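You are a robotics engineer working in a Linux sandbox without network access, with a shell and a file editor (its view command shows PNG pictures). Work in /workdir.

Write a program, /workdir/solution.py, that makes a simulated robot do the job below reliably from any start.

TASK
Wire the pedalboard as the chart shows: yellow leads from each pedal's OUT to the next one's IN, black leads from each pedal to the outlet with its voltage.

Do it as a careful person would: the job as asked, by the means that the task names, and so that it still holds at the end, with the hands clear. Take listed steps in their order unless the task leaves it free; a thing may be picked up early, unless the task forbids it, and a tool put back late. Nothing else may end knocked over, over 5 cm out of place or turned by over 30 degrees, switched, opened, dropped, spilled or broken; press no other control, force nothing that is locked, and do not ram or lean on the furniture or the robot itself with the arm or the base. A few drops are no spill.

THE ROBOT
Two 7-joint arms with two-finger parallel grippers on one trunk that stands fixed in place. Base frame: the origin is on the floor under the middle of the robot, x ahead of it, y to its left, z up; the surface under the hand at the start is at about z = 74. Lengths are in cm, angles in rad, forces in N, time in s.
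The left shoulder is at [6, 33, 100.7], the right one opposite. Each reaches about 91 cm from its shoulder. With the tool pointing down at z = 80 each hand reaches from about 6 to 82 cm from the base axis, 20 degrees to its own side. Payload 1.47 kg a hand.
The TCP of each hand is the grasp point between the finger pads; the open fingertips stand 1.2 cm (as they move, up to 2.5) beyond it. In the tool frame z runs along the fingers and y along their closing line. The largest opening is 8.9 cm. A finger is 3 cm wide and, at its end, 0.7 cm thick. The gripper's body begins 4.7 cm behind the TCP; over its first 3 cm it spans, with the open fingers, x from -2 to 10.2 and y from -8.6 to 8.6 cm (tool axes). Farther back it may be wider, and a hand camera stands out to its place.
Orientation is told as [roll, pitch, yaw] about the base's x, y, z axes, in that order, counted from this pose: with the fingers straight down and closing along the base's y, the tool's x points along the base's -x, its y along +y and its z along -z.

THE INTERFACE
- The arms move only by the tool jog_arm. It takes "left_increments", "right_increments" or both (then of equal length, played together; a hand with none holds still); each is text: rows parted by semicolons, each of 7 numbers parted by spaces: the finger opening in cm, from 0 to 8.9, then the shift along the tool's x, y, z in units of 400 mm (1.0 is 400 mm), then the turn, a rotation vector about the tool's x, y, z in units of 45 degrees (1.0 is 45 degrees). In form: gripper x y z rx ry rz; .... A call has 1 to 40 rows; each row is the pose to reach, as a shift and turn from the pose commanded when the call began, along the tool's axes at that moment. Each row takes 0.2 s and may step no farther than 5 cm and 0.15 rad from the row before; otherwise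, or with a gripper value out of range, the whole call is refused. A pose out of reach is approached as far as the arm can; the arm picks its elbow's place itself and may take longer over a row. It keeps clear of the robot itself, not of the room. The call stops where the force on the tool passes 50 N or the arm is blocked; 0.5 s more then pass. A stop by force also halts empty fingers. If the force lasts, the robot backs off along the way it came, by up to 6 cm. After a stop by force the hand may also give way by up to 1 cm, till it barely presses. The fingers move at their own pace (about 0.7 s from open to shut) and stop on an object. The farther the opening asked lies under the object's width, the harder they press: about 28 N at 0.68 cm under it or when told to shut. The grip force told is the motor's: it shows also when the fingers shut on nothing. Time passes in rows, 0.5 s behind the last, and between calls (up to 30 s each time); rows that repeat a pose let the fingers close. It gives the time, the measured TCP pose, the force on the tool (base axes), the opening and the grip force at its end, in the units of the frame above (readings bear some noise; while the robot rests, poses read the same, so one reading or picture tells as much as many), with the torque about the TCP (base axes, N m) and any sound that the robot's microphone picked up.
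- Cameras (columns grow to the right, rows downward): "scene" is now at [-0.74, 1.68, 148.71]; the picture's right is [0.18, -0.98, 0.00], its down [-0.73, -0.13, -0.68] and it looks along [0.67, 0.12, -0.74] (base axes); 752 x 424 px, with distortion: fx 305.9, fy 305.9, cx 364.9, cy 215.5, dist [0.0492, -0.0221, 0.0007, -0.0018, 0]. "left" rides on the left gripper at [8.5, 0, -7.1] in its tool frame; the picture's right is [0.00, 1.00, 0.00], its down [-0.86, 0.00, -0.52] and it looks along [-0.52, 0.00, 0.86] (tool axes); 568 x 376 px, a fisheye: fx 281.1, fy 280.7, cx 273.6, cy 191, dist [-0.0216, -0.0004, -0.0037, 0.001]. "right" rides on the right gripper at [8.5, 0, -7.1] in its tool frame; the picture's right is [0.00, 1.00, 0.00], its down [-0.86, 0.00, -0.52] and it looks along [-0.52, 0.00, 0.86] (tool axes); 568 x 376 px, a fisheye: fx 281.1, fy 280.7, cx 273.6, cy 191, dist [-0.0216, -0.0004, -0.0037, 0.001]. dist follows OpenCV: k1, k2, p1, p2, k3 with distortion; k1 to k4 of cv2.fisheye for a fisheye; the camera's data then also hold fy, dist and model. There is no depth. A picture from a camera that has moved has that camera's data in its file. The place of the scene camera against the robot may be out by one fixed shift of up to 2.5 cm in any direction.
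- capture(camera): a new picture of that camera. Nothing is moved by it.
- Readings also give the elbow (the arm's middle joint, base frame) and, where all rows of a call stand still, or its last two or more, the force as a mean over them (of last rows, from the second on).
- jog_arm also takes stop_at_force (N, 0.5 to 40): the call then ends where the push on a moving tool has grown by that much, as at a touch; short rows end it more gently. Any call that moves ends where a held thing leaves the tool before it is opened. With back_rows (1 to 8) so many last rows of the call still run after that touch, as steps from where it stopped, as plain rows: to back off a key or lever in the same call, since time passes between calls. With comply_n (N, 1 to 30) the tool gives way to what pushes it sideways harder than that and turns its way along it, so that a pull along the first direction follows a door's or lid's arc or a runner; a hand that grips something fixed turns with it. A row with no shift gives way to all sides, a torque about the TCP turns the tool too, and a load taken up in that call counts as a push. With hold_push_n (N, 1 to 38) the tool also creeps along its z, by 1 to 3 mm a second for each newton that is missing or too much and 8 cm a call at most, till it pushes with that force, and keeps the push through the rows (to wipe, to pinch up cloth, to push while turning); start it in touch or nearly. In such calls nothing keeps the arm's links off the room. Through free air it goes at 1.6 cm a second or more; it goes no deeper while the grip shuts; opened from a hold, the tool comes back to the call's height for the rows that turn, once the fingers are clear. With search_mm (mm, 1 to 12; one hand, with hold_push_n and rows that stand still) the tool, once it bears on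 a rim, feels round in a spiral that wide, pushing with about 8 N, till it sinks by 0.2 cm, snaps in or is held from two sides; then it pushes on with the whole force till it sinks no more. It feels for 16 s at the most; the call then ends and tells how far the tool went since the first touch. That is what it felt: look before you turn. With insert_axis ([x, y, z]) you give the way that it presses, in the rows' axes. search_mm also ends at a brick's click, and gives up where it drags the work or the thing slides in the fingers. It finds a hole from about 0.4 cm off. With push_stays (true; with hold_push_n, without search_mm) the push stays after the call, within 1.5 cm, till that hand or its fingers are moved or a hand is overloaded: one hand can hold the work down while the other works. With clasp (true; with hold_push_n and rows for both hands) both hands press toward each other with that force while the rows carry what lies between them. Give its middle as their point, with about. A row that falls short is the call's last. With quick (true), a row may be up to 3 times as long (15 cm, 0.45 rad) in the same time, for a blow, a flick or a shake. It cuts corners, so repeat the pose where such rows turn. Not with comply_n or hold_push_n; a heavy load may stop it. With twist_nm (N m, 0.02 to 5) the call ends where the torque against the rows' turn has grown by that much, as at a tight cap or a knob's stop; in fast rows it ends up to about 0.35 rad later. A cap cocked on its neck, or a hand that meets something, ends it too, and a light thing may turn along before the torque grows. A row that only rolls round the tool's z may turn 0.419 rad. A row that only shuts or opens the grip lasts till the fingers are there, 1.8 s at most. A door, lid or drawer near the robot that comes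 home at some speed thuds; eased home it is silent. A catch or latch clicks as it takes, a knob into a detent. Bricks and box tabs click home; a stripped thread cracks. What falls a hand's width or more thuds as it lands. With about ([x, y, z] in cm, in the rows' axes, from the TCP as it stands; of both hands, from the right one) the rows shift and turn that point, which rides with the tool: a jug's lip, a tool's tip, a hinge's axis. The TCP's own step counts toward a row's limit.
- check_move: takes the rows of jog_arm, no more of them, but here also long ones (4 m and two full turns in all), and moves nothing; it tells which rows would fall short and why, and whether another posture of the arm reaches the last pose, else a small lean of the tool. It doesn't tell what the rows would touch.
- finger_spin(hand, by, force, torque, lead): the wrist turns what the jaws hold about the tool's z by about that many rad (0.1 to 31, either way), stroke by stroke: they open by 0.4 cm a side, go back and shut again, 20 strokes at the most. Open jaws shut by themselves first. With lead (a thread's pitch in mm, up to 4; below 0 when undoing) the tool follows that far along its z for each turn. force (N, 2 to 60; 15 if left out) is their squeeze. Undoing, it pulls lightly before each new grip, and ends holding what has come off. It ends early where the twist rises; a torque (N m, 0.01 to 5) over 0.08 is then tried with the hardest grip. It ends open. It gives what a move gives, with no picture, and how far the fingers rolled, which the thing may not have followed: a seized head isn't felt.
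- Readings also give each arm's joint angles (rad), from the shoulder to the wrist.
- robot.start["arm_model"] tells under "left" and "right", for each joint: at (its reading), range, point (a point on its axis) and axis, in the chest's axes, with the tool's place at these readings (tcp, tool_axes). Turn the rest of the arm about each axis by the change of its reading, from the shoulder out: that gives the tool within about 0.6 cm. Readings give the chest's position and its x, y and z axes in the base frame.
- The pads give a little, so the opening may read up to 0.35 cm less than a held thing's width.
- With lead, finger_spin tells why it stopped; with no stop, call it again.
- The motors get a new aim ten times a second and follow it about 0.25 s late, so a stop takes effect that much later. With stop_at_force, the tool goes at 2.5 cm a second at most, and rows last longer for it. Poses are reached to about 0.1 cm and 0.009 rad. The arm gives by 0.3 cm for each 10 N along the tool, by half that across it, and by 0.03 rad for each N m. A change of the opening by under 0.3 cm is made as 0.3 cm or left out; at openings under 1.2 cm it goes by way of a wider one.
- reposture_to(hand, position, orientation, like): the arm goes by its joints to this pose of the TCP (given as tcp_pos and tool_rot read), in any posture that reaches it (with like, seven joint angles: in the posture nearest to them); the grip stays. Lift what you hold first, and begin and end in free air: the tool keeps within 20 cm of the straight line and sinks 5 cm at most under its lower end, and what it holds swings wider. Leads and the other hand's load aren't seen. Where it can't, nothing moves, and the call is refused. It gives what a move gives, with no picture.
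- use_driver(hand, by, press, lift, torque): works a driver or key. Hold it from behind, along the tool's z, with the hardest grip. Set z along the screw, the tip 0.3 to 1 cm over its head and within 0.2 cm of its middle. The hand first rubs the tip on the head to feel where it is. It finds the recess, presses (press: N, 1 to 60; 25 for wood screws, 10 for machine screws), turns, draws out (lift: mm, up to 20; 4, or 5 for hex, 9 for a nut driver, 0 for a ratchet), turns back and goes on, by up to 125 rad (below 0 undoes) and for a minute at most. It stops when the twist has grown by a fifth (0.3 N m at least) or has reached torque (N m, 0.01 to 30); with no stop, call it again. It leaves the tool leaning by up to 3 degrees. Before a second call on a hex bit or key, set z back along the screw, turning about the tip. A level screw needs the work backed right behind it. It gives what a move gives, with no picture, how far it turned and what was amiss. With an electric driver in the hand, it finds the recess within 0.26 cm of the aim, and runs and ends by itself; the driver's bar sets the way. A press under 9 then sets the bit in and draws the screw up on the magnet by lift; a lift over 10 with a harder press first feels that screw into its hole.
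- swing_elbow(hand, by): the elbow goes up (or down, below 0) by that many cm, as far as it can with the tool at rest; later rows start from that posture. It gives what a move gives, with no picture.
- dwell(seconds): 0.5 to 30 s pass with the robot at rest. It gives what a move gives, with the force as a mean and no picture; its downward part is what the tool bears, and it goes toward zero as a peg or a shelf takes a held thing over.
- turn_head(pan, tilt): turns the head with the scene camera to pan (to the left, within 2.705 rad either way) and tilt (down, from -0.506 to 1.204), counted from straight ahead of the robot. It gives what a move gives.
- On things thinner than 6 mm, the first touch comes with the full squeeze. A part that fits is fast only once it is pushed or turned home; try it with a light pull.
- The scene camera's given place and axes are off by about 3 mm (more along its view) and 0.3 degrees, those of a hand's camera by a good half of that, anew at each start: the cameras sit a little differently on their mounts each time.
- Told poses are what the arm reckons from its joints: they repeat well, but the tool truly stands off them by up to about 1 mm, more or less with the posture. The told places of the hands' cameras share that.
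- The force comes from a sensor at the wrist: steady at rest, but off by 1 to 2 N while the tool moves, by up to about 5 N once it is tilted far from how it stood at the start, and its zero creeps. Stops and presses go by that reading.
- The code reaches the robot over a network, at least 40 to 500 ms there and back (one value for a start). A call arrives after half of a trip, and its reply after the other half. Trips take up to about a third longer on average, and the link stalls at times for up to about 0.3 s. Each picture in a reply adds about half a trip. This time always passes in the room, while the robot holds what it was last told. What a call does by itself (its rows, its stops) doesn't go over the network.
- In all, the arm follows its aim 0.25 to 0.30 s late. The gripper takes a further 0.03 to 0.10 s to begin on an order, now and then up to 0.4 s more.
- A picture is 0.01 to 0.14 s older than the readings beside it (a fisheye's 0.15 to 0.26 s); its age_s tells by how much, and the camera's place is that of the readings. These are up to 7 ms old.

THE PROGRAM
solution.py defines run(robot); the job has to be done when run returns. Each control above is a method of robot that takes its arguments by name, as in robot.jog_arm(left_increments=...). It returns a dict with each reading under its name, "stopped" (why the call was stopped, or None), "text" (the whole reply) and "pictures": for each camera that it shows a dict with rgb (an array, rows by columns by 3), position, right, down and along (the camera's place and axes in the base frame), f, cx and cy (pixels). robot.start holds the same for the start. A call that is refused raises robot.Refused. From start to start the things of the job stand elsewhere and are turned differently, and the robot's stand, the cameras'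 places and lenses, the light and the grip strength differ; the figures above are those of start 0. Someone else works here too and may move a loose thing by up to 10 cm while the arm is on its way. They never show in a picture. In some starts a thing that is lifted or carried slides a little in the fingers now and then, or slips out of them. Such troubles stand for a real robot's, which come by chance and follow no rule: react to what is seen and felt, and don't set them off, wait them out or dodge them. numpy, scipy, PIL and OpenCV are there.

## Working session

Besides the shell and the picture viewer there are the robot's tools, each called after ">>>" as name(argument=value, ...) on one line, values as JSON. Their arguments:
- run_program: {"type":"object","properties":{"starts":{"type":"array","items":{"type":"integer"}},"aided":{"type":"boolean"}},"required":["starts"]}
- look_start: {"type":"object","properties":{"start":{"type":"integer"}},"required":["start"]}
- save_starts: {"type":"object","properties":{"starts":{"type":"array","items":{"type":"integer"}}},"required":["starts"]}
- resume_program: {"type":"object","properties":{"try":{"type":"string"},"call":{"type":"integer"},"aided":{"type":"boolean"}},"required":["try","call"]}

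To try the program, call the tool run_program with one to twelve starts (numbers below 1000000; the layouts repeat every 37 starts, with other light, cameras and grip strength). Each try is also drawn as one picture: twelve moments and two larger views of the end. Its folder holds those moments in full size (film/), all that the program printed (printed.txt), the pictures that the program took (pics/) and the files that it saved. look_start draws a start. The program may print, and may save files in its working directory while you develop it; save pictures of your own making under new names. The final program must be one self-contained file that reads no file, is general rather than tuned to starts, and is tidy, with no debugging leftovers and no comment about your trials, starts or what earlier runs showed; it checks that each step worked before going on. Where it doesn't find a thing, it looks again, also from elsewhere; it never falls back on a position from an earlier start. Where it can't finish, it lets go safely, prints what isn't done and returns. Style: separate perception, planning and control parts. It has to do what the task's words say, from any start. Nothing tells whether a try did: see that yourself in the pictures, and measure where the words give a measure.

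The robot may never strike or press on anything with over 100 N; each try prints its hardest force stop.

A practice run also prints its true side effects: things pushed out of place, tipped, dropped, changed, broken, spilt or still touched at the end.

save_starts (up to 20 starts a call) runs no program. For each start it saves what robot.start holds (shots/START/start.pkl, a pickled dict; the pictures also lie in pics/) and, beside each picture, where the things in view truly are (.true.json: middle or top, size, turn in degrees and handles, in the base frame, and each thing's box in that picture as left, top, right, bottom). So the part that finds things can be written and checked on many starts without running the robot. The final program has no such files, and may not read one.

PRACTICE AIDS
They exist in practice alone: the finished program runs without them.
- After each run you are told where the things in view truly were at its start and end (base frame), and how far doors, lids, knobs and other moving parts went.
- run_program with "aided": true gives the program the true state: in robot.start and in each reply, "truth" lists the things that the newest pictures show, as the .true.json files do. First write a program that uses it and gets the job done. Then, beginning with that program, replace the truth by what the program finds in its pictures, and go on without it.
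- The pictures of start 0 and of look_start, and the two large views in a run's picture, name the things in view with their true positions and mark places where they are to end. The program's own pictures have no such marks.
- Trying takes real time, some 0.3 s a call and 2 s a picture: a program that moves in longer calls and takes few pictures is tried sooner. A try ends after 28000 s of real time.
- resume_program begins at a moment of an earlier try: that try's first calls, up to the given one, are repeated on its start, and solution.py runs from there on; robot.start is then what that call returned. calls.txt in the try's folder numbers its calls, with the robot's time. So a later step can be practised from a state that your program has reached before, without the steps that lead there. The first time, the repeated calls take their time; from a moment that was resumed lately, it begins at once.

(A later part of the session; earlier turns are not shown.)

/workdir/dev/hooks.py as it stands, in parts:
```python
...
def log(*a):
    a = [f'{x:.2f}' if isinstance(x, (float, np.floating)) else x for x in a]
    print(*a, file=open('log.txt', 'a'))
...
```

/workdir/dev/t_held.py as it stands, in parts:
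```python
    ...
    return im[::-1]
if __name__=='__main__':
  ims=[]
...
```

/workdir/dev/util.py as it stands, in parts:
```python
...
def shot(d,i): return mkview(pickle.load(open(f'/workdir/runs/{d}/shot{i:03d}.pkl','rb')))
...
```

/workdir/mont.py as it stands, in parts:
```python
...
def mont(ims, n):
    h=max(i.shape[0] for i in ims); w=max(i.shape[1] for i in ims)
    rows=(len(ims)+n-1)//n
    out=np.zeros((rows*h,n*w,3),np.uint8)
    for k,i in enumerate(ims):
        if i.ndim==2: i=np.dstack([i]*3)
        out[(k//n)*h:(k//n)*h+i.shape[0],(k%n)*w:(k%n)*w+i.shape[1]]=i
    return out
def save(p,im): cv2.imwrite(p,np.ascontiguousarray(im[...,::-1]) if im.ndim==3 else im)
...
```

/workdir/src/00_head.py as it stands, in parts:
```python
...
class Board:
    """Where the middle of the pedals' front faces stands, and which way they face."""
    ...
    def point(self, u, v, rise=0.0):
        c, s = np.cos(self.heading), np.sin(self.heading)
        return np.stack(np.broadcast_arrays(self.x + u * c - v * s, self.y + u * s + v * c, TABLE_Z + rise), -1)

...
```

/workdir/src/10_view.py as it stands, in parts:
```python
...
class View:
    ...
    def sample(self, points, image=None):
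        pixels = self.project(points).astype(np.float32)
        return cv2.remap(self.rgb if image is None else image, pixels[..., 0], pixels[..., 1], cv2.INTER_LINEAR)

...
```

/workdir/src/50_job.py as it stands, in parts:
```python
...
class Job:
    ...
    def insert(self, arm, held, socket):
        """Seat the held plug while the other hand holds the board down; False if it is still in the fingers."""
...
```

View /workdir/runs/019_start1/film.png

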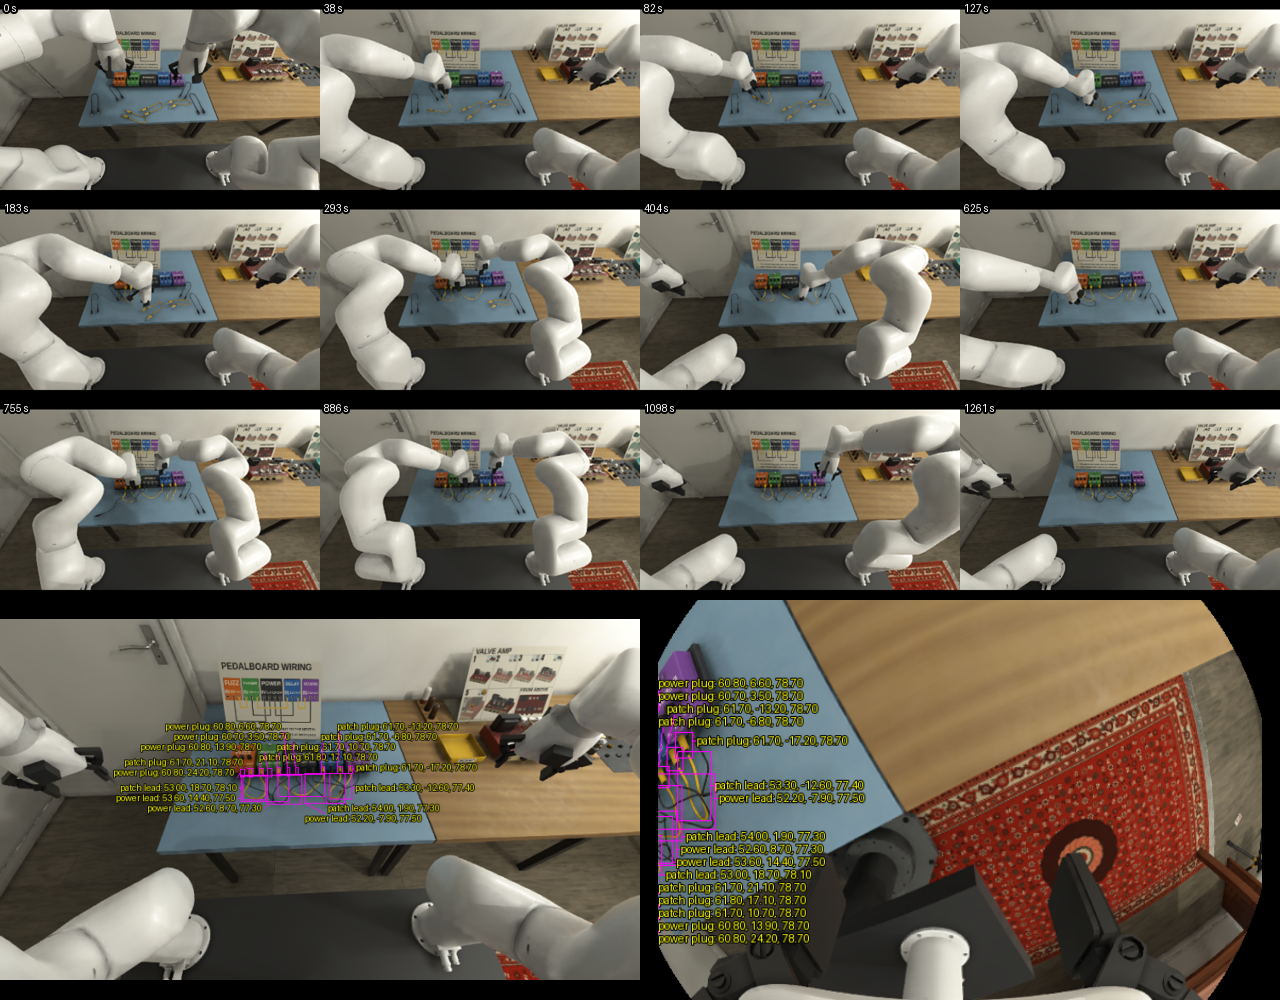

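```bash
cd /workdir && n=$(ls runs/019_start1/shot*.pkl | wc -l); python -m dev.t_s 019_start1 $((n-3)) $((n-1)); cat > dev/hl.sh <<'E'
#!/bin/bash
grep -v -e '^  [0-9]' -e PUSH -e BEAR -e '^HOLD' -e '^BOARD \[' -e STEADY -e 'CARRY hooked False' -e '  ENTER' -e 'empty \[\]' runs/$1/log.txt | sed -e 's/np.float64//g; s/np.float32//g; s/np.True_/T/g; s/np.False_/F/g; s/array//g; s/LINK.*attempt/L/; s/\[shot \([0-9]*\) call \([0-9]*\)\]/#\1c\2/; s/heard: //g' | tr -d "(),'" | sed -E 's/([0-9]\.[0-9]{2})[0-9]+/\1/g; s/ +/ /g; s/\[ /[/g; s/ \]/]/g; s/^HOVER \[[^]]*\]/HOV/; s/ off .*//' | cut -c1-${2:-100} | awk '/^L /{printf "\n"} {printf "%s|", $0}'; echo
E
dev/hl.sh 019_start26 90
```

```text
 #0c3| #1c6|
L 0 empty [FUZZ OUT PHASER IN]| #2c9|FIRST 6 [-15.55 16.69] 2.11 twin [-18.98 14.66] cost -0.83 left PHASER IN 0.0 T| #3c12|HOV 0.01 0.99 0.0 2.59 0.1| #4c16| #5c19|INSERT PHASER IN snap|
L 1 empty [FUZZ OUT]| #6c45|SECOND [[-15.7 26.3] 1.7 1.7 [-21.1 0.7] 1.7 394.8 [-17.1 1.1] 1.7 293.4 [-18.5 -14.9] 1.5| grasp left 0.0 T 0.16| #7c48|HOV -0.02 0.99 0.0 2.59 0.1| #8c52| #9c54|INSERT FUZZ OUT snap|
L 0 empty [PHASER OUT DELAY IN]| #10c78|FIRST 4 [-17.08 1.28] 1.69 twin [-21.06 0.91] cost 0.10 left DELAY IN 0.0 T| #11c81|HOV -0.01 0.99 0.0 2.59 0.1| #12c85| #13c88|INSERT DELAY IN snap|
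L 1 empty [PHASER OUT]| #14c113|SECOND [[-18.5 2.1] 1.9 1.5 [-18.8 -14.8] 1.5 47.6 [-14.5 -15.3] 1.5 24.4 [-3.5 23.0] -3.1| grasp left 0.0 T 0.17| #15c116|HOV 0.01 0.99 0.0 2.59 0.1| #16c120| #17c123|INSERT PHASER OUT snap|
L 0 empty [DELAY OUT REVERB IN]| #18c146|FIRST 4 [-14.66 -15.33] 1.45 twin [-19. -14.83] cost 1.13 right REVERB IN 0.0 T| #19c149|HOV -0.02 0.96 0.0 2.59 0.1| #20c153|
L 1 empty [DELAY OUT REVERB IN]| #21c158|FIRST 4 [-19.02 -14.81] 1.52 twin [-14.8 -15.32] cost 1.34 right DELAY OUT 0.0 T| #22c161|HOV -0.02 0.96 0.0 2.59 0.1| #23c165|
L 2 empty [DELAY OUT REVERB IN]| #24c170|FIRST 3 [-14.81 -15.32] 1.45 twin [-19.09 -14.84] cost 2.13 right REVERB IN 0.0 T| #25c173|HOV -0.01 0.96 0.0 2.59 0.1| #26c177| #27c179|INSERT REVERB IN snap|
L 3 empty [DELAY OUT]| #28c201|SECOND [[-14.3 -8.0] 1.5 1.8 [-1.0 -6.9] 1.4 180.4 [-10.5 18.6] 3.0 1742.6] shown 28.50| grasp right 0.0 T 0.22| #29c204|HOV -0.03 0.97 0.0 2.59 0.1| #30c208| #31c210|INSERT DELAY OUT snap|
L 0 empty [FUZZ 9V POWER 9V]| #32c233|FIRST 4 [-8.34 26.71] 2.86 twin [-7.22 30.52] cost 1.53 left FUZZ 9V 0.0 T| #33c236|HOV 0.01 0.94 0.0 2.4 0.1| #34c240| #35c243|INSERT FUZZ 9V snap|
L 1 empty [POWER 9V]| #36c266|SECOND [[-16.9 35.6] 3.1 690.4 [-16.9 39.6] 3.1 1007.0 [-4.4 34.1] 2.7 314.5] shown 33.00| #37c268|SECOND [[-16.9 35.7] 3.1 698.4 [-16.8 39.7] 3.1 1027.8 [-4.3 34.1] 2.7 391.4 [-4.3 35.1] -| #38c270|SECOND [[-16.8 39.4] 3.1 836.5 [-16.9 35.4] 3.1 579.8 [-10.5 -25.6] 2.9 3677.3 [-9.4 -21.5| #39c272|SECOND [[-16.9 39.6] 3.1 565.4 [-17.0 35.7] 3.1 464.8 [-4.3 34.9] -3.0 66.8] shown 35.50|TUG left [-8.62 19.94] [-12. 28.] 0.70|
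L 2 empty [POWER 9V]| #40c283|SECOND [[-16.9 39.6] 3.1 1030.6 [-17.0 35.6] 3.1 716.1 [-4.4 34.1] 2.7 309.6] shown 32.50| #41c285|SECOND [[-16.7 39.7] 3.1 1002.9 [-4.2 34.1] 2.8 396.4 [-4.2 35.1] -2.9 542.9 [-16.8 35.7] | #42c287|SECOND [[-16.8 35.4] 3.1 575.1 [-16.7 39.3] 3.1 826.7 [-10.7 -25.7] 2.9 3458.3 [-3.9 34.6]| #43c289|SECOND [[-16.9 39.6] 3.1 39.4 [-17.0 35.6] 3.1 22.5 [-4.3 34.8] -3.0 44.4] shown 28.50|TUG left [-7.52 20.01] [-13. 27.] 0.71|
L 3 empty [POWER 9V]| #44c300|SECOND [[-16.9 39.6] 3.1 46.2 [-16.7 35.6] 3.1 26.3 [-4.4 34.1] 2.7 20.3] shown 35.50| #45c302|SECOND [[-16.8 35.7] 3.1 699.6 [-16.7 39.7] 3.1 1018.8 [-4.4 34.2] 2.7 399.1 [-2.6 19.8] -| #46c304|SECOND [[-16.8 35.5] 3.1 589.8 [-16.7 39.4] 3.1 854.6 [-10.6 -25.6] 2.9 3769.4 [-9.4 -21.5| #47c306|SECOND [[-17.0 39.6] 3.1 43.4 [-17.0 35.6] 3.1 22.4 [-4.3 34.9] -3.0 46.0] shown 28.50|TUG left [-9.75 35.28] [-11. 27.] 0.67|
L 4 empty [POWER 9V]| #48c317|SECOND [[-15.7 38.3] 2.4 758.5 [-13.4 34.0] 1.8 398.3 [-6.5 29.0] 2.8 87.8 [-12.4 35.0] 2.| #49c319|SECOND [[-15.6 38.4] 2.4 749.8 [-13.3 34.0] 1.8 380.5 [-6.4 29.5] -3.1 199.6 [-2.6 19.9] -| #50c321|SECOND [[-15.7 38.1] 2.4 15.0 [-13.4 33.9] 1.8 25.3 [-10.7 -25.6] 2.9 4594.3 [-6.3 29.4] 3| grasp left 0.0 T 0.18| #51c324|HOV 0.07 0.91 0.0 2.4 0.1| #52c328| #53c332|INSERT POWER 9V snap|
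L 0 empty [PHASER 18V POWER 18V]| #54c354|FIRST 2 [-6.57 29.29] 2.85 twin [-14.93 29.02] cost 1.66 left PHASER 18V 0.0 T| #55c357|HOV 0.02 0.95 0.0 2.4 0.1| #56c361|
L 1 empty [PHASER 18V POWER 18V]| #57c366|FIRST 2 [-14.97 29.08] 2.19 twin None cost 2.13 left PHASER 18V 0.0 T| #58c369|HOV 0.02 0.91 0.0 2.4 0.1| #59c373| #60c376|INSERT PHASER 18V snap|
L 2 empty [POWER 18V]| #61c398|SECOND [[-6.6 29.0] 2.9 666.5] shown 17.50| #62c400|SECOND [[-6.5 29.1] 2.9 747.1] shown 19.00| #63c402|SECOND [[-6.5 28.7] 2.8 338.5 [-14.2 -38.9] 3.0 4987.2 [-13.1 -35.1] 3.0 4105.7 [-10.7 -25| #64c404|SECOND [[-6.5 28.9] 2.9 156.3] shown 35.00|TUG right [-8.23 -7.55] [-21. 15.] 4.12|
L 3 empty [POWER 18V]| #65c416|SECOND [[-6.5 28.9] 2.9 620.4] shown 18.50| #66c418|SECOND [[-6.6 29.1] 2.9 762.6] shown 19.00| #67c420|SECOND [[-6.4 28.7] 2.8 420.2 [-14.0 -38.8] 3.0 1842.8 [-13.0 -35.0] 3.0 1339.5 [-10.6 -25| #68c422|SECOND [[-6.7 29.0] 2.9 145.7] shown 35.00|TUG right [-8.25 -5.74] [-21. 16.] 2.32|
L 4 empty [POWER 18V]| #69c434|SECOND [[-6.5 28.9] 2.9 467.9] shown 18.00| #70c436|SECOND [[-6.6 29.1] 2.9 720.9] shown 19.00| #71c438|SECOND [[-6.4 28.6] 2.9 20.7 [-14.1 -38.9] 3.0 5971.8 [-10.8 -25.4] 2.9 3035.0 [-13.1 -35.| #72c440|SECOND [[-6.5 28.9] 2.9 161.1] shown 35.00|TUG left [-4.71 28.28] [-17. 24.] 2.57|
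L 5 empty [POWER 18V]| #73c451|SECOND [[-14.5 23.2] 2.5 369.5] shown 17.50| #74c453|SECOND [[-14.3 23.3] 2.6 410.3] shown 19.00| #75c455|SECOND [[-14.4 22.9] 2.5 24.7 [-14.1 -38.9] 3.0 6014.7 [-13.2 -35.0] 3.0 5038.6 [-10.7 -25| #76c457|SECOND [[-14.5 23.2] 2.5 38.2] shown 35.00|TUG left [-10.82 15.22] [-15. -2.] 2.38|
L 6 empty [POWER 18V]| #77c468|SECOND [[-14.4 23.2] 2.5 361.1] shown 17.50| #78c470|SECOND [[-14.3 23.3] 2.6 412.1] shown 19.00| #79c472|SECOND [[-14.4 22.9] 2.5 272.8 [-13.2 -35.0] 3.0 1434.7 [-14.2 -38.9] 3.0 1954.9 [-10.8 -2| #80c474|SECOND [[-14.5 23.1] 2.6 44.6] shown 35.00|TUG right [-8.45 -6.97] [-21. 16.] 4.50|
L 7 empty [POWER 18V]| #81c486|SECOND [[-14.5 23.2] 2.6 374.8] shown 18.00| #82c488|SECOND [[-14.2 23.3] 2.6 391.4] shown 19.00| #83c490|SECOND [[-14.4 23.0] 2.5 266.7 [-13.1 -34.9] 3.0 4203.5 [-10.7 -25.3] 2.8 2407.2 [-14.2 -3| #84c492|SECOND [[-14.5 23.2] 2.5 248.8] shown 35.00|TUG left [-8.88 -6.25] [-18. 21.] 3.65|
L 8 empty [POWER 18V]| #85c503|SECOND [[-14.5 23.2] 2.5 371.4] shown 17.00| #86c505|SECOND [[-14.5 23.3] 2.6 416.7] shown 19.00| #87c507|SECOND [[-14.4 23.0] 2.5 274.0 [-13.0 -35.0] 3.0 5027.0 [-10.6 -25.4] 2.9 3045.5 [-14.1 -3| #88c509|SECOND [[-14.5 23.1] 2.5 256.6] shown 35.00|TUG right [-8.54 -7.] [-21. 16.] 4.50|
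L 9 empty [POWER 18V]| #89c521|SECOND [[-14.5 23.0] 2.5 374.8] shown 18.00| #90c523|SECOND [[-14.2 23.4] 2.6 396.3] shown 18.50| #91c525|SECOND [[-14.4 23.0] 2.5 272.0 [-14.1 -38.9] 3.0 5192.6 [-13.1 -35.0] 3.0 4288.0 [-10.6 -2| #92c527|SECOND [] shown 35.00|TUG right [-8.49 -6.86] [-21. 16.] 2.47|
L 0 empty [REVERB 24V POWER 24V]| #93c539|FIRST 4 [-9.49 -21.71] 2.79 twin [-10.89 -25.42] cost 1.30 right REVERB 24V 0.0 T| #94c542|HOV 0.06 0.83 0.04 2.2 0.1|
L 1 empty [REVERB 24V POWER 24V]| #95c546|FIRST 4 [-10.79 -25.51] 2.79 twin [-9.46 -21.75] cost 1.48 right REVERB 24V 0.0 T| #96c549|HOV 0.03 0.88 0.0 2.4 0.1| #97c553|CARRY hooked True| #98c558|INSERT REVERB 24V snap|
L 2 empty [POWER 24V]| #99c578|SECOND [[-14.3 -38.6] 2.9 325.2 [-13.4 -34.8] 3.0 142.5 [-4.7 -27.3] -0.1 13.0] shown 35.5| grasp right 0.0 T 0.51| #100c581|HOV -0.15 0.6 None|
L 3 empty [POWER 24V]| #101c585|SECOND [[-14.5 -38.5] 2.9 322.2 [-13.4 -34.7] 3.0 140.1 [-4.7 -27.3] -0.1 12.7] shown 35.5| grasp right 0.0 T 1.51| #102c588|HOV -0.22 0.62 None|
L 4 empty [POWER 24V]| #103c592|SECOND [[-14.4 -38.6] 2.9 323.0 [-13.4 -34.8] 2.9 143.8 [-4.7 -27.3] -0.1 13.2] shown 35.5| grasp right 0.0 T 2.51|TUG left [-8.76 -26.85] [-16. -31.] 0.78|
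L 5 empty [POWER 24V]| #104c604|SECOND [[-14.4 -38.6] 2.9 110.4 [-13.5 -34.7] 3.0 36.3 [-11.4 -30.4] -0.2 10.9] shown 35.5| grasp right 0.0 T 0.19| #105c607|HOV -0.04 0.87 0.0 2.4 0.1| #106c611| #107c614|INSERT POWER 24V snap|
L 0 empty [DELAY 12V POWER 12V]| #108c636|FIRST 3 [-13.45 -34.97] 2.95 twin [-14.41 -38.85] cost 1.93 right DELAY 12V 0.0 T| #109c639|HOV 0.05 0.87 0.0 2.4 0.1| #110c643| #111c646|INSERT DELAY 12V snap|
L 1 empty [POWER 12V]| #112c668|SECOND [[-18.3 -37.8] -1.9 317.3 [-2.4 8.0] -0.2 654.7 [-0.8 9.5] -1.5 1013.9] shown 35.50| #113c670|SECOND [[-18.1 -37.8] -1.9 15.3] shown 35.50| grasp right 0.0 T 0.16| #114c673|HOV 0.01 0.98 0.0 2.4 0.1| #115c677| #116c681|INSERT POWER 12V snap| #117c697| #118c701|NOT SEATED POWER 18V| #119c706|
L 0 empty [POWER 18V]| #120c710|SECOND [[-14.6 23.1] 2.6 379.6] shown 18.50| #121c712|SECOND [[-14.6 23.2] 2.6 394.5 [-3.0 21.3] 0.0 274.8 [-2.7 -9.1] -0.2 48.9 [-2.5 1.5] -0.2| #122c714|SECOND [[-14.6 22.9] 2.5 276.4] shown 35.50| #123c716|SECOND [[-14.7 23.1] 2.6 44.8] shown 35.50|TUG left [-13.21 -8.03] [-21. 5.] 1.73|
L 1 empty [POWER 18V]| #124c727|SECOND [[-14.6 23.1] 2.5 370.9 [-2.3 -16.0] -0.3 61.5 [-0.7 20.5] 1.5 83.5] shown 17.50| #125c729|SECOND [[-14.6 23.2] 2.6 400.5 [-2.4 -4.9] -0.5 26.7 [-2.5 -8.7] -0.5 34.3 [-2.5 1.5] -0.2| #126c731|SECOND [[-14.6 22.8] 2.5 278.9] shown 33.00| #127c733|SECOND [[-14.7 23.1] 2.5 50.0] shown 35.50|TUG left [-13.66 -9.22] [-20. 8.] 1.50|
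L 2 empty [POWER 18V]| #128c744|SECOND [[-14.6 23.1] 2.5 372.0 [-2.2 -15.8] -0.4 58.1 [-0.7 20.5] 1.5 134.6] shown 18.00| #129c746|SECOND [[-14.6 23.2] 2.6 393.6 [-3.1 1.5] -0.2 30.5 [-2.4 -5.1] -0.5 27.6] shown 19.50| #130c748|SECOND [[-14.5 22.9] 2.5 283.6] shown 31.00| #131c750|SECOND [[-14.7 23.1] 2.6 49.4] shown 35.50|TUG left [-13.32 -9.3] [-20. 8.] 1.51|
L 3 empty [POWER 18V]| #132c761|SECOND [[-14.7 23.1] 2.5 374.9 [-2.2 -15.8] -0.4 65.1] shown 18.50| #133c763|SECOND [[-14.6 23.2] 2.6 399.2 [-2.4 1.6] -0.3 29.8] shown 19.50| #134c765|SECOND [[-14.6 22.9] 2.5 278.3] shown 20.50| #135c767|SECOND [[-14.7 23.1] 2.6 52.0] shown 35.50|TUG left [-13.45 -9.45] [-18. 10.] 1.66|
L 4 empty [POWER 18V]| #136c778|SECOND [[-14.7 23.1] 2.6 376.7 [-2.4 -15.9] -0.3 66.7 [-2.0 -3.9] -0.5 25.6] shown 18.00| #137c780|SECOND [[-14.5 23.2] 2.6 407.9 [-2.4 -5.1] -0.5 27.0 [-2.5 -8.7] -0.5 31.3 [-2.6 1.5] -0.2| #138c782|SECOND [[-14.5 22.9] 2.5 279.8] shown 35.50| #139c784|SECOND [[-14.7 23.1] 2.5 54.4] shown 35.50|TUG left [-13.32 -9.32] [-19. 8.] 1.37|
L 5 empty [POWER 18V]| #140c795|SECOND [[-14.7 23.1] 2.5 377.4 [-2.2 -15.9] -0.4 53.0 [-0.7 20.4] 1.5 104.6] shown 18.00| #141c797|SECOND [[-14.6 23.2] 2.6 396.1 [-2.4 -5.0] -0.5 25.9 [-2.5 1.6] -0.2 31.5] shown 19.50| #142c799|SECOND [[-14.6 22.9] 2.5 103.8] shown 35.50| #143c801|SECOND [[-14.7 23.1] 2.6 51.1] shown 35.50|TUG left [-6.11 16.76] [-13. 5.] 2.64|
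L 6 empty [POWER 18V]| #144c809|SECOND [[-14.6 23.1] 2.5 376.1 [-2.3 -15.9] -0.3 64.8] shown 18.50| #145c811|SECOND [[-14.6 23.2] 2.6 397.0] shown 20.00| #146c813|SECOND [[-14.6 22.8] 2.5 27.5] shown 35.50| #147c815|SECOND [[-14.7 23.2] 2.5 45.2] shown 35.50|TUG left [-12.16 18.46] [-16. 4.] 1.57|
L 7 empty [POWER 18V]| #148c826|SECOND [[-14.6 23.1] 2.5 374.4 [-2.2 -15.8] -0.3 23.5 [-0.7 20.4] 1.5 138.7] shown 35.50| #149c828|SECOND [[-14.6 23.3] 2.6 391.0] shown 19.50| #150c830|SECOND [[-14.6 22.9] 2.5 278.1] shown 31.00| #151c832|SECOND [[-14.7 23.1] 2.6 55.3] shown 35.50|TUG None|
L 8 empty [POWER 18V]| #152c834|SECOND [[-14.6 23.1] 2.5 374.2 [-2.1 -15.8] -0.4 51.9 [-0.8 20.5] 1.5 126.4] shown 17.50| #153c836|SECOND [[-14.6 23.2] 2.6 406.1 [-2.3 -5.1] -0.5 27.6 [-2.4 -8.7] -0.5 31.6] shown 20.00| #154c838|SECOND [[-14.5 22.8] 2.5 267.8] shown 33.00| #155c840|SECOND [[-14.6 23.1] 2.5 53.9] shown 35.50|TUG right [-13.57 -9.3] [-21. 8.] 1.52|
L 9 empty [POWER 18V]| #156c852|SECOND [[-14.6 23.0] 2.5 367.2 [-2.2 -16.1] -0.3 68.3 [-1.1 20.7] 1.2 143.7] shown 19.00| #157c854|SECOND [[-14.6 23.3] 2.6 412.9 [-2.6 1.6] -0.2 32.2] shown 19.50| #158c856|SECOND [[-14.6 22.8] 2.5 25.1] shown 35.50| #159c858|SECOND [[-14.8 23.1] 2.6 47.2] shown 35.50|TUG left [-12.69 18.14] [-11. 33.] 1.02| #160c869| #161c873|NOT SEATED POWER 18V|
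```

View /workdir/v/a.png

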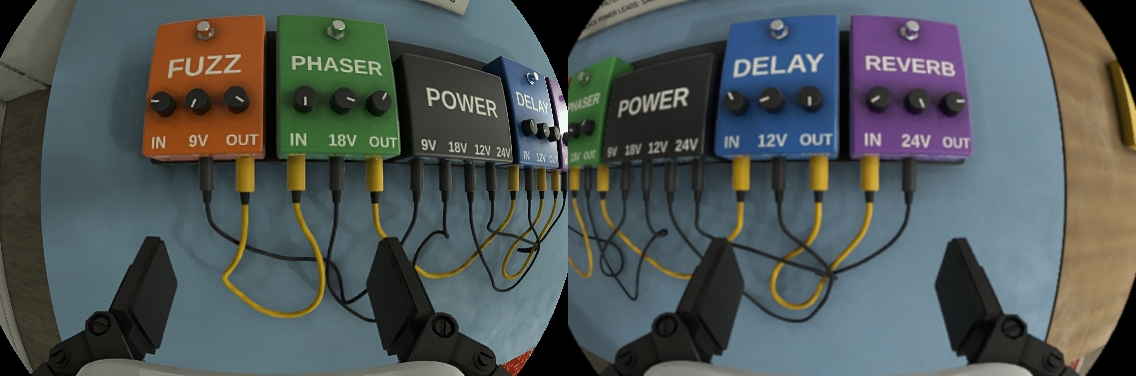

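```bash
cd /workdir && cat > dev/t_m.py <<'E'
from dev.util import *
import re
def board_at(d,i):
    b=None
    for l in open(f'/workdir/runs/{d}/log.txt'):
        m=re.match(r'\s*\[shot (\d+)',l)
        if m and int(m[1])>i: break
        if l.startswith('BOARD ['): x,y,h=map(float,l.strip()[7:-1].split()); b=Board(x,y,h/100)
    return b
def flat(d,i,u0=-28,u1=4,v0=0,v1=46,sc=10):
    v=shot(d,i); b=board_at(d,i)
    U,V=np.meshgrid(np.arange(u1,u0,-1/sc),np.arange(v1,v0,-1/sc),indexing='ij')
    im=np.clip(v.sample(b.point(U,V,0.55))*1.25,0,255).astype(np.uint8).copy()
    cv2.putText(im,str(i),(5,15),0,0.5,(255,0,0),1); return im
if __name__=='__main__':
    d=sys.argv[1]; v0,v1=map(float,sys.argv[2].split(',')); idx=[int(i) for i in sys.argv[3:]]
    save('v/a.png',mont([flat(d,i,v0=v0,v1=v1) for i in idx],3))
E
python -m dev.t_m 019_start26 6,46 32 36 37 44 48 54
```

```text
(no output)
```

View /workdir/v/a.png

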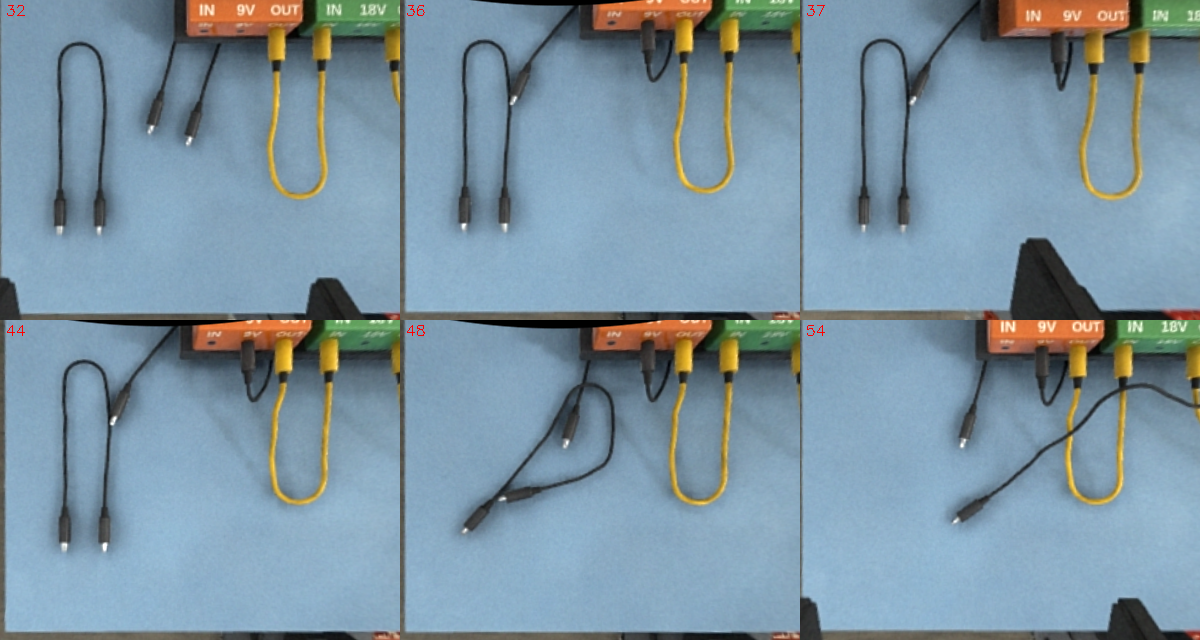

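```bash
cd /workdir && cat > dev/hl.py <<'E'
import sys,re,ast
def clean(l): return re.sub(r'np\.float\d\d\(([^)]*)\)',r'\1',l).replace('np.True_','T').replace('np.False_','F').replace('array','')
def nums(s): return [float(x) for x in re.findall(r'-?\d+\.?\d*(?:e-?\d+)?',s)]
out=[];cur='';shot=None;first=True;link=None
for l in open(f'/workdir/runs/{sys.argv[1]}/log.txt'):
    l=clean(l.strip()); m=re.match(r'\[shot (\d+) call (\d+)',l)
    if m:
        shot=m[1]
        if first: cur+=f' #{m[1]}c{m[2]}'; first=False
        continue
    if l.startswith('LINK'):
        if l.endswith('[]'): continue
        k=l.split(')')[0]
        out.append(cur); cur=('== '+k[6:].replace("'",'')+'\n' if k!=link else '')+' a'+l.split('attempt ')[1][:2].strip(); link=k; first=True
    elif l.startswith('FIRST'): n=nums(l); cur+=f' F{int(n[0])}({n[1]:.0f},{n[2]:.0f})'+('notwin' if 'twin None' in l else '')+(' '+l.split("('")[1][0] if "('" in l else ' nograsp')
    elif l.startswith('SECOND'):
        c=ast.literal_eval(l[7:l.index(' shown')].replace('inf','1e9')); b=sorted(c,key=lambda x:x[2])
        cur+=' S'+(f'({b[0][0][0]:.0f},{b[0][0][1]:.0f}){b[0][2]:.0f}' if b else '-')+(f'/{b[1][2]:.0f}' if len(b)>1 and b[1][2]<60 else '')
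    elif l.startswith('grasp'): cur+=' nograsp' if 'None' in l else ' '+l.split("'")[1][0]+('' if ' T' in l else '!indirect')
    elif l.startswith('HOVER'): cur+=' H'+('none' if l.startswith('HOVER []') else 'nograsp' if l.endswith('None') else f'{nums(l)[5]:.2f}')
    elif l.startswith('HOLD'):
        n=nums(l); cur+=f' g{n[0]:.2f}:'+(f'{n[1]+n[4]:.2f}' if len(n)>4 else 'NO')
    elif l.startswith('INSERT'): cur+=' SNAP' if 'snap' in l else ' nosnap'
    elif l.startswith('TUG'): cur+=' TUG'+('None' if 'None' in l else '(%.0f,%.0f>%.0f,%.0f)'%tuple(nums(l)[:4]))
    elif l.startswith('CARRY'): cur+=' hooked'*('True' in l)
    elif l.startswith('BOARD'): cur+=' NOBOARD'*('None' in l)
    elif re.match(r'\d+ [lr] ',l):
        if 'stopped' in l and 'as much' not in l and 'changed' not in l: cur+=f' STOP@{l.split()[0]}['+l.split('hand):')[-1][:30]+']'
        if 'hold_push' in l: cur+=' search'
        for w in ('pop','thud','crack'): cur+=f' {w.upper()}@{l.split()[0]}'*(w in l)
    elif not re.match('PUSH|BEAR|STEADY|ENTER',l): cur+=' '+re.sub(r'\s+',' ',l)[:60]
out.append(cur)
if len(sys.argv)>2: out=out[int(sys.argv[2]):]
print('\n'.join(out))
E
python dev/hl.py 019_start13; python dev/hl.py 019_start0
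```

```text
 #0c3
== FUZZ OUT, PHASER IN
 a0 #2c9 F6(-13,17) l H0.00 g1.41:2.00 g1.41:2.09 STOP@29[ the arm was blocked (hand on ] SNAP
 a1 #6c42 S(-16,25)2 l H0.00 g1.37:2.00 g1.41:2.05 STOP@61[ the arm was blocked (hand on ] SNAP
== PHASER OUT, DELAY IN
 a0 #10c75 F4(-14,1) r H0.00 g1.41:2.22 g1.41:2.15 STOP@96[ the arm was blocked (hand on ] SNAP
 a1 #14c114 S(-16,2)2/27 l H0.00 g1.41:2.16 g1.41:2.15 STOP@134[ the arm was blocked (hand on ] SNAP
== DELAY OUT, REVERB IN
 a0 #18c151 F4(-10,-16) r H0.00 g1.41:2.15 g1.41:1.98 STOP@170[ the arm was blocked (hand on ] SNAP
 a1 #22c187 S(-10,-8)2 r H0.00 g1.37:2.07 g1.41:2.11 STOP@206[ the arm was blocked (hand on ] SNAP
== FUZZ 9V, POWER 9V
 a0 #26c222 F4(-14,29) l H0.00 g1.22:1.91 g1.22:1.90 search STOP@243[ the arm was blocked (hand on ] SNAP
 a1 #30c255 S(-13,30)5/16 l H0.00 g1.22:1.89 g1.22:1.91 search STOP@276[ the arm was blocked (hand on ] SNAP
== PHASER 18V, POWER 18V
 a0 #34c288 F2(-22,36) l H0.00 g1.22:1.87 g1.22:1.93 STOP@309[ the arm was blocked (hand on ] SNAP
 a1 #38c321 S(-18,35)5 l H0.00 g1.22:1.96 g1.22:1.91 search STOP@343[ the arm was blocked; the comm] nosnap NOBOARD STOP@359[ the arm was blocked; the comm] nosnap NOBOARD STOP@376[ the arm was blocked; the comm] nosnap NOBOARD
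== REVERB 24V, POWER 24V
 a0 #45c399 F5(-15,-27) r H0.00 g1.22:1.81
 a1 #48c411 F6(-14,-31) r H0.00 g1.22:1.89 g1.22:1.79 search STOP@432[ the arm was blocked (hand on ] SNAP
 a2 #52c445 S(-2,-22)5 nograsp TUG(-6,-24>-14,-31)
 a3 #53c453 S(-1,-20)18 nograsp TUG(-7,-23>-19,-39)
 a4 #54c464 S(-2,-21)6/18 nograsp TUG(-8,-22>-15,-34)
 a5 #55c475 S(-2,-22)5/18 nograsp TUG(-8,-23>-14,-4)
 a6 #56c486 S(-2,-22)5/19 nograsp TUG(-7,-22>-14,-34)
 a7 #57c497 S(-2,-21)5/18 nograsp TUG(-8,-21>-14,-32)
 a8 #58c508 S(-2,-22)6/20 nograsp TUG(-10,-22>-16,-34)
 a9 #59c519 S(-2,-22)5/20 nograsp TUG(-10,-23>-18,-36)
== DELAY 12V, POWER 12V
 a0 #60c530 F6(-13,-38) r H0.00 g1.22:1.84
 a1 #63c542 F6(-15,-42) r H0.00 g1.22:1.79
 a2 #66c554 F7(-13,-38) r H0.00 g1.22:1.67
 a3 #69c566 F4(-15,-42) r H0.00 g1.22:1.92 g1.22:1.87 search STOP@588[ the arm was blocked (hand on ] SNAP
 a4 #73c602 S(-28,-25)4 r H0.00 g1.22:2.15 g1.22:2.05 search STOP@623[ the arm was blocked; the comm] SNAP NOT SEATED POWER 24V
== REVERB 24V, POWER 24V
 a0 #80c649 S(-2,-22)5/19 nograsp TUG(-9,-22>-15,-33)
 a1 #81c660 S(-2,-21)5/18 nograsp TUG(-8,-22>-15,-32)
 a2 #82c671 S(-2,-21)5/18 nograsp TUG(-7,-21>-14,-32)
 a3 #83c682 S(-2,-21)4/11 nograsp TUG(-6,-21>-14,-30)
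 a4 #84c690 S(-2,-21)9/13 nograsp TUG(-9,-21>-16,-32)
 a5 #85c701 S(-2,-21)4/11 nograsp TUG(-8,-21>-14,-32)
 a6 #86c712 S(-2,-21)9/14 nograsp TUG(-10,-24>-17,-34)
 a7 #87c723 S(-2,-21)10/14 nograsp TUG(-9,-22>-16,-32)
 a8 #88c734 S(-2,-21)10/19 nograsp TUG(-11,-24>-17,-34)
 #0c3
== FUZZ OUT, PHASER IN
 a0 #2c9 F6(-16,16) l H0.00 g1.39:2.15 g1.39:2.09 STOP@29[ the arm was blocked (hand on ] SNAP
 a1 #6c44 S(-16,26)2 l H0.00 g1.39:2.01 g1.39:1.99 STOP@63[ the arm was blocked (hand on ] SNAP
== PHASER OUT, DELAY IN
 a0 #10c77 F4(-16,-1) l H0.00 g1.39:2.29 g1.39:2.22 STOP@97[ the arm was blocked (hand on ] SNAP
 a1 #14c112 S(-18,2)2 l H0.00 g1.39:2.12 g1.39:2.02 STOP@132[ the arm was blocked (hand on ] SNAP
== DELAY OUT, REVERB IN
 a0 #18c148 F4(-10,-20) r H0.00 g1.39:2.08 g1.39:2.11 STOP@162[ the force on the tool passed ] STOP@168[ the arm was blocked; the comm] SNAP
 a1 #22c182 S(-2,-20)19 nograsp TUG(-6,-19>-20,-24)
 a2 #23c194 S(-8,18)2635 S(-2,-20)18 nograsp TUG(-7,-19>-19,-26)
 a3 #25c208 S(-8,18)2651 S(-2,-19)18 nograsp TUG(-6,-19>-20,-24)
 a4 #27c222 S(-1,-19)18 nograsp TUG(-6,-19>-19,-27)
 a5 #28c234 S(-1,-19)19 nograsp TUG(-6,-19>-19,-26)
 a6 #29c246 S(-2,-20)18 nograsp TUG(-7,-19>-19,-4)
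 a7 #30c258 S(-2,-20)17 nograsp TUG(-7,-19>-19,-4)
 a8 #31c270 S(-2,-20)17 nograsp TUG(-6,-20>-19,-27)
 a9 #32c282 S(-9,19)2488 S(-2,-21)16 nograsp TUG(-7,-20>-20,-24) STOP@291[ the held thing left the tool;]
== FUZZ 9V, POWER 9V
 a0 #34c296 F4(-8,23) l H0.00 g1.19:2.09 g1.19:2.04 STOP@314[ it sank and bears again, or i] search STOP@317[ the arm was blocked (hand on ] SNAP
 a1 #38c329 S(-2,22)4 nograsp TUG(-8,22>-17,28)
 a2 #39c340 S(-1,23)10 nograsp TUG(-8,24>-21,30)
 a3 #40c351 S(-1,23)10 nograsp TUG(-8,23>-18,29)
 a4 #41c362 S(-1,23)9 nograsp TUG(-7,25>-19,29)
 a5 #42c373 S(-2,19)5/6 nograsp TUG(-9,22>-20,30)
 a6 #43c385 S(-22,31)3/53 l H0.00 g1.19:2.02 g1.19:1.95 search STOP@407[ it sank and bears again, or i] search STOP@410[ the arm was blocked; the comm] SNAP
== PHASER 18V, POWER 18V
 a0 #47c423 F2(-17,33) l H0.00 g1.19:2.09 g1.19:2.02 STOP@444[ the arm was blocked; the comm] SNAP
 a1 #51c456 S(-18,32)8 l H0.00 g1.19:2.01 g1.19:1.94 STOP@474[ it sank and bears again, or i] search STOP@477[ the arm was blocked (hand on ] SNAP
== REVERB 24V, POWER 24V
 a0 #55c490 F6(-12,-29) r H0.00 g1.19:1.89 g1.19:1.89 STOP@508[ it sank and bears again, or i] search STOP@511[ the arm was blocked (hand on ] SNAP
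 a1 #59c523 S(-22,-16)3 l H0.00 g1.16:2.10 g1.19:2.05 STOP@542[ it sank and bears again, or i] search STOP@545[ the arm was blocked (hand on ] SNAP
== DELAY 12V, POWER 12V
 a0 #63c558 F3(-2,-38) r H0.00 g1.19:2.10 g1.19:2.19 search STOP@580[ the arm was blocked (hand on ] SNAP
 a1 #67c593 S(-12,-39)5 r!indirect H0.00 g1.19:1.95 SETDOWN [-21. -28.]
 a2 #70c609 S(-22,-28)7 l H0.00 g1.19:2.10 g1.19:2.09 STOP@628[ it sank and bears again, or i] search SNAP NOT SEATED FUZZ OUT NOT SEATED FUZZ 9V NOT SEATED PHASER 18V NOT SEATED POWER 9V NOT SEATED POWER 18V NOT SEATED REVERB IN
== FUZZ OUT, PHASER IN
 a0 #77c648 S(-4,-20)2202 S(-1,18)16 nograsp TUG(-6,17>-17,26)
 a1 #79c658 S(-3,-20)2057 S(-1,17)16 nograsp TUG(-6,17>-17,26)
 a2 #81c668 S(-3,-20)2031 S- S(-2,-21)2727 S- TUG(-6,18>-18,26)
 a3 #85c685 S(-3,-20)2240 S- S(-2,-21)2654 S- TUG(-6,18>-18,26)
 a4 #89c699 S(-3,-20)2139 S- S(-2,-21)2223 S- TUG(-6,18>-18,26)
 a5 #93c716 S(-3,-20)2276 S- S(-2,-21)2167 S- TUG(-6,18>-20,6)
 a6 #97c733 S(-3,-20)2138 S(-1,17)14 nograsp TUG(-7,18>-20,7)
 a7 #99c743 S(-2,-21)2613 S- S(-2,-21)2236 S- TUG(-6,18>-20,6)
 a8 #103c760 S(-2,-21)2608 S- S(-2,-21)2241 S- TUG(-6,18>-20,6)
 a9 #107c777 S(-4,-20)2281 S- S(-2,-21)2470 S- TUG(-6,18>-20,6)
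== DELAY OUT, REVERB IN
 a0 #111c794 S(-2,-21)19 nograsp TUG(-6,-21>-18,-29)
```

```bash
cd /workdir && cat > dev/ln.sh <<'E'
#!/bin/bash
awk -v a=$2 -v b=$3 '/^  [0-9]+ /{n=$1} n>=a && n<=b' runs/$1/log.txt | sed -E 's/ r[0-9]+ / /; s/ q \[[^]]*\]//; s/ +/ /g; s/\[ /[/g; s/ \]/]/g; s/stop_at_force stopped.*/SAF/; s/stop_at_force/saf/' | cut -c1-${4:-170}
E
chmod +x dev/ln.sh; dev/ln.sh 019_start13 24 33 220; dev/ln.sh 019_start0 156 170 200
```

```text
 24 l jog2 t48 [63.58 18.2 84.38] err [-0.04 -0.03 -0.06] h-0.02/-0.02 tilt0.101 F [0. 0. -0.4] gap 1.41 
 25 l jog8 t50 [63.62 18.27 80.69] err [0. 0.04 0.01] h-0.03/-0.02 tilt0.102 F [0. -0.3 -0.1] gap 1.41 saf 
 26 l jog13 t53 [65.9 18.17 80.66] err [-0.12 -0. -0.02] h-0.03/-0.02 tilt0.094 F [-5.6 1.2 1.4] gap 1.41 saf 
 ENTER 1.32 [-1.32 0.03 -0.02]
 ENTER 1.32 [-1.32 0.03 -0.02]
 27 r nudge2 t54 [73.41 0.16 83.8] err [0.46 0.12 1.42] h0.46/0.00 tilt0.319 F [3.4 0.2 11.9] gap 0.00 
 BEAR [3.3 0.4 11.6] 1.40
 28 r nudge2 t56 [73.36 0.13 83.82] err [0.96 0.19 2.84] h0.46/0.00 tilt0.340 F [6.1 0.5 23.] gap 0.00 
 BEAR [6. 0.7 22.7] 1.40
 29 r nudge2 t57 [73.36 0.13 83.83] err [1.44 0.26 4.] h0.46/0.00 tilt0.356 F [-1.5 -0.7 2.7] gap 0.00 stopped in row 2 (right hand): the arm was blocked (hand on something outside); the comman
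 BEAR [-1.6 -0.5 2.4] 1.15
 30 r nudge2 t58 [73.33 0.09 83.81] err [0.56 0.09 1.38] h0.46/0.00 tilt0.381 F [4.9 1. 11.7] gap 0.00 
 BEAR [4.8 1.2 11.4] 1.40
 PUSH 1.32 [-5.6 1.5 1.5] [0. -0.04 0.] 1.41 other [-0.1 -0.1 0.1]
 31 l nudge2 t59 [66.07 18.18 80.67] err [-0.28 -0. -0.01] h-0.03/0.00 tilt0.092 F [-10. 0.9 2.9] gap 1.41 
 PUSH 1.15 [-10. 1.2 3.] [0.04 -0.09 0.01] 1.41 other [5.2 1.2 11.4]
 32 l nudge2 t60 [66.49 18.17 80.67] err [-0.3 -0.01 -0.04] h-0.03/0.00 tilt0.094 F [-9.1 1.1 2.5] gap 1.41 
 PUSH 0.73 [-9.1 1.4 2.6] [0.01 -0.05 0.01] 1.41 other [3.5 0.8 12.6]
 33 l nudge2 t62 [66.94 18.13 80.67] err [-0.3 -0.06 -0.08] h-0.03/0.00 tilt0.094 F [-9.1 0.9 2.4] gap 1.41 heard: snap
 PUSH 0.28 [-9.1 1.2 2.5] [-0. -0.04 0.] 1.41 other [3.6 0.8 12.4]
 156 r jog40 t256 [62.08 -1.95 84.43] err [-0.1 -0.05 0.02] h0.00/-0.00 tilt0.101 F [0.2 0. -0.4] gap 1.39 saf 
 157 r jog1 t257 [62.71 -1.87 84.39] err [0.04 0.03 -0.02] h0.00/-0.00 tilt0.103 F [0.6 0.3 -0.5] gap 1.39 saf 
 [shot 21 call 158]
HOLD 1.39 [2.08 0.06 2.12] [0.03 -0.07]
BOARD [70.67 13.27 -0.21]
STEADY [4.66 2.64] -0.24 0.20
 159 l travel0 t259 [75.4 15.85 92.96] err [0.07 -0.05 -0.04] h-0.24/-0.24 tilt0.199 F [0.3 -0.8 0.2] gap 2.09 
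 160 l jog2 t260 [75.25 15.95 86.75] err [-0.08 0.05 0.06] h-0.24/-0.24 tilt0.201 F [0.4 -0.7 -0.2] gap 0.00 
 161 l jog1 t262 [75.42 15.84 85.02] err [0.09 -0.06 0.03] h-0.24/-0.24 tilt0.201 F [0.3 -0.7 -0.2] gap 0.00 
 162 l jog5 t264 [75.34 15.96 83.64] err [0.01 0.06 0.65] h-0.24/-0.24 tilt0.201 F [0.6 -0.6 0.7] gap 0.00 SAF
 163 r jog2 t265 [64.66 -1.97 84.34] err [-0.06 -0.06 -0.05] h-0.00/-0.00 tilt0.098 F [-0.1 0.2 -0.9] gap 1.39 
 164 r jog8 t267 [64.74 -1.91 80.71] err [0.02 0. 0.07] h-0.00/-0.00 tilt0.099 F [0.2 0. -0.5] gap 1.39 saf 
 165 r jog12 t270 [67. -1.96 80.6] err [-0.12 -0.04 -0.04] h-0.01/-0.00 tilt0.094 F [-4.9 -2.2 0.8] gap 1.39 saf 
 ENTER 1.32 [-1.32 -0.04 -0.04]
 ENTER 1.32 [-1.32 -0.04 -0.04]
 166 l nudge2 t271 [75.25 15.87 83.65] err [0.46 -0.16 1.41] h-0.24/0.00 tilt0.222 F [3.5 -1.2 12.6] gap 0.00 
 BEAR [3.1 -0.5 12.8] 1.40
 167 l nudge2 t272 [75.19 15.88 83.66] err [0.99 -0.2 2.82] h-0.24/0.00 tilt0.241 F [5.3 -1.2 25.3] gap 0.00 
 BEAR [4.9 -0.5 25.5] 1.40
 168 l nudge2 t275 [75.18 15.89 83.67] err [1.36 -0.21 3.54] h-0.24/0.00 tilt0.253 F [-0.1 -1.1 0.6] gap 0.00 stopped in row 2 (left hand): the arm was blocked; the commanded pose is now the measured 
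 BEAR [-0.5 -0.4 0.8] 0.71
 169 l nudge2 t276 [75.11 15.83 83.71] err [0.5 -0.12 1.44] h-0.24/0.00 tilt0.271 F [1.5 -0.1 14.8] gap 0.00 
 BEAR [1.1 0.6 15.] 1.40
 PUSH 1.32 [-5.1 -2.2 1.3] [-0.04 -0.01 -0.02] 1.39 other [0. -0.9 0.1]
 170 r nudge2 t277 [67.12 -1.95 80.63] err [-0.33 0.04 0.01] h-0.01/0.00 tilt0.091 F [-8. -2.4 2.6] gap 1.39 
 PUSH 1.20 [-8.2 -2.4 3.1] [-0. -0.03 -0.01] 1.39 other [3.1 -0.9 13.9]
```

```bash
cd /workdir && python - <<'E'
import sys; sys.argv=['x']
sys.path.insert(0,'/workdir')
from dev.t_m import *
save('v/a.png',mont([flat('019_start13',i,v0=-46,v1=-6) for i in (48,52,56)]+[flat('019_start0',18,v0=-40,v1=0),flat('019_start0',22,v0=-40,v1=0),flat('019_start0',38,v0=6,v1=46)],3))
E
```

```text
(no output)
```

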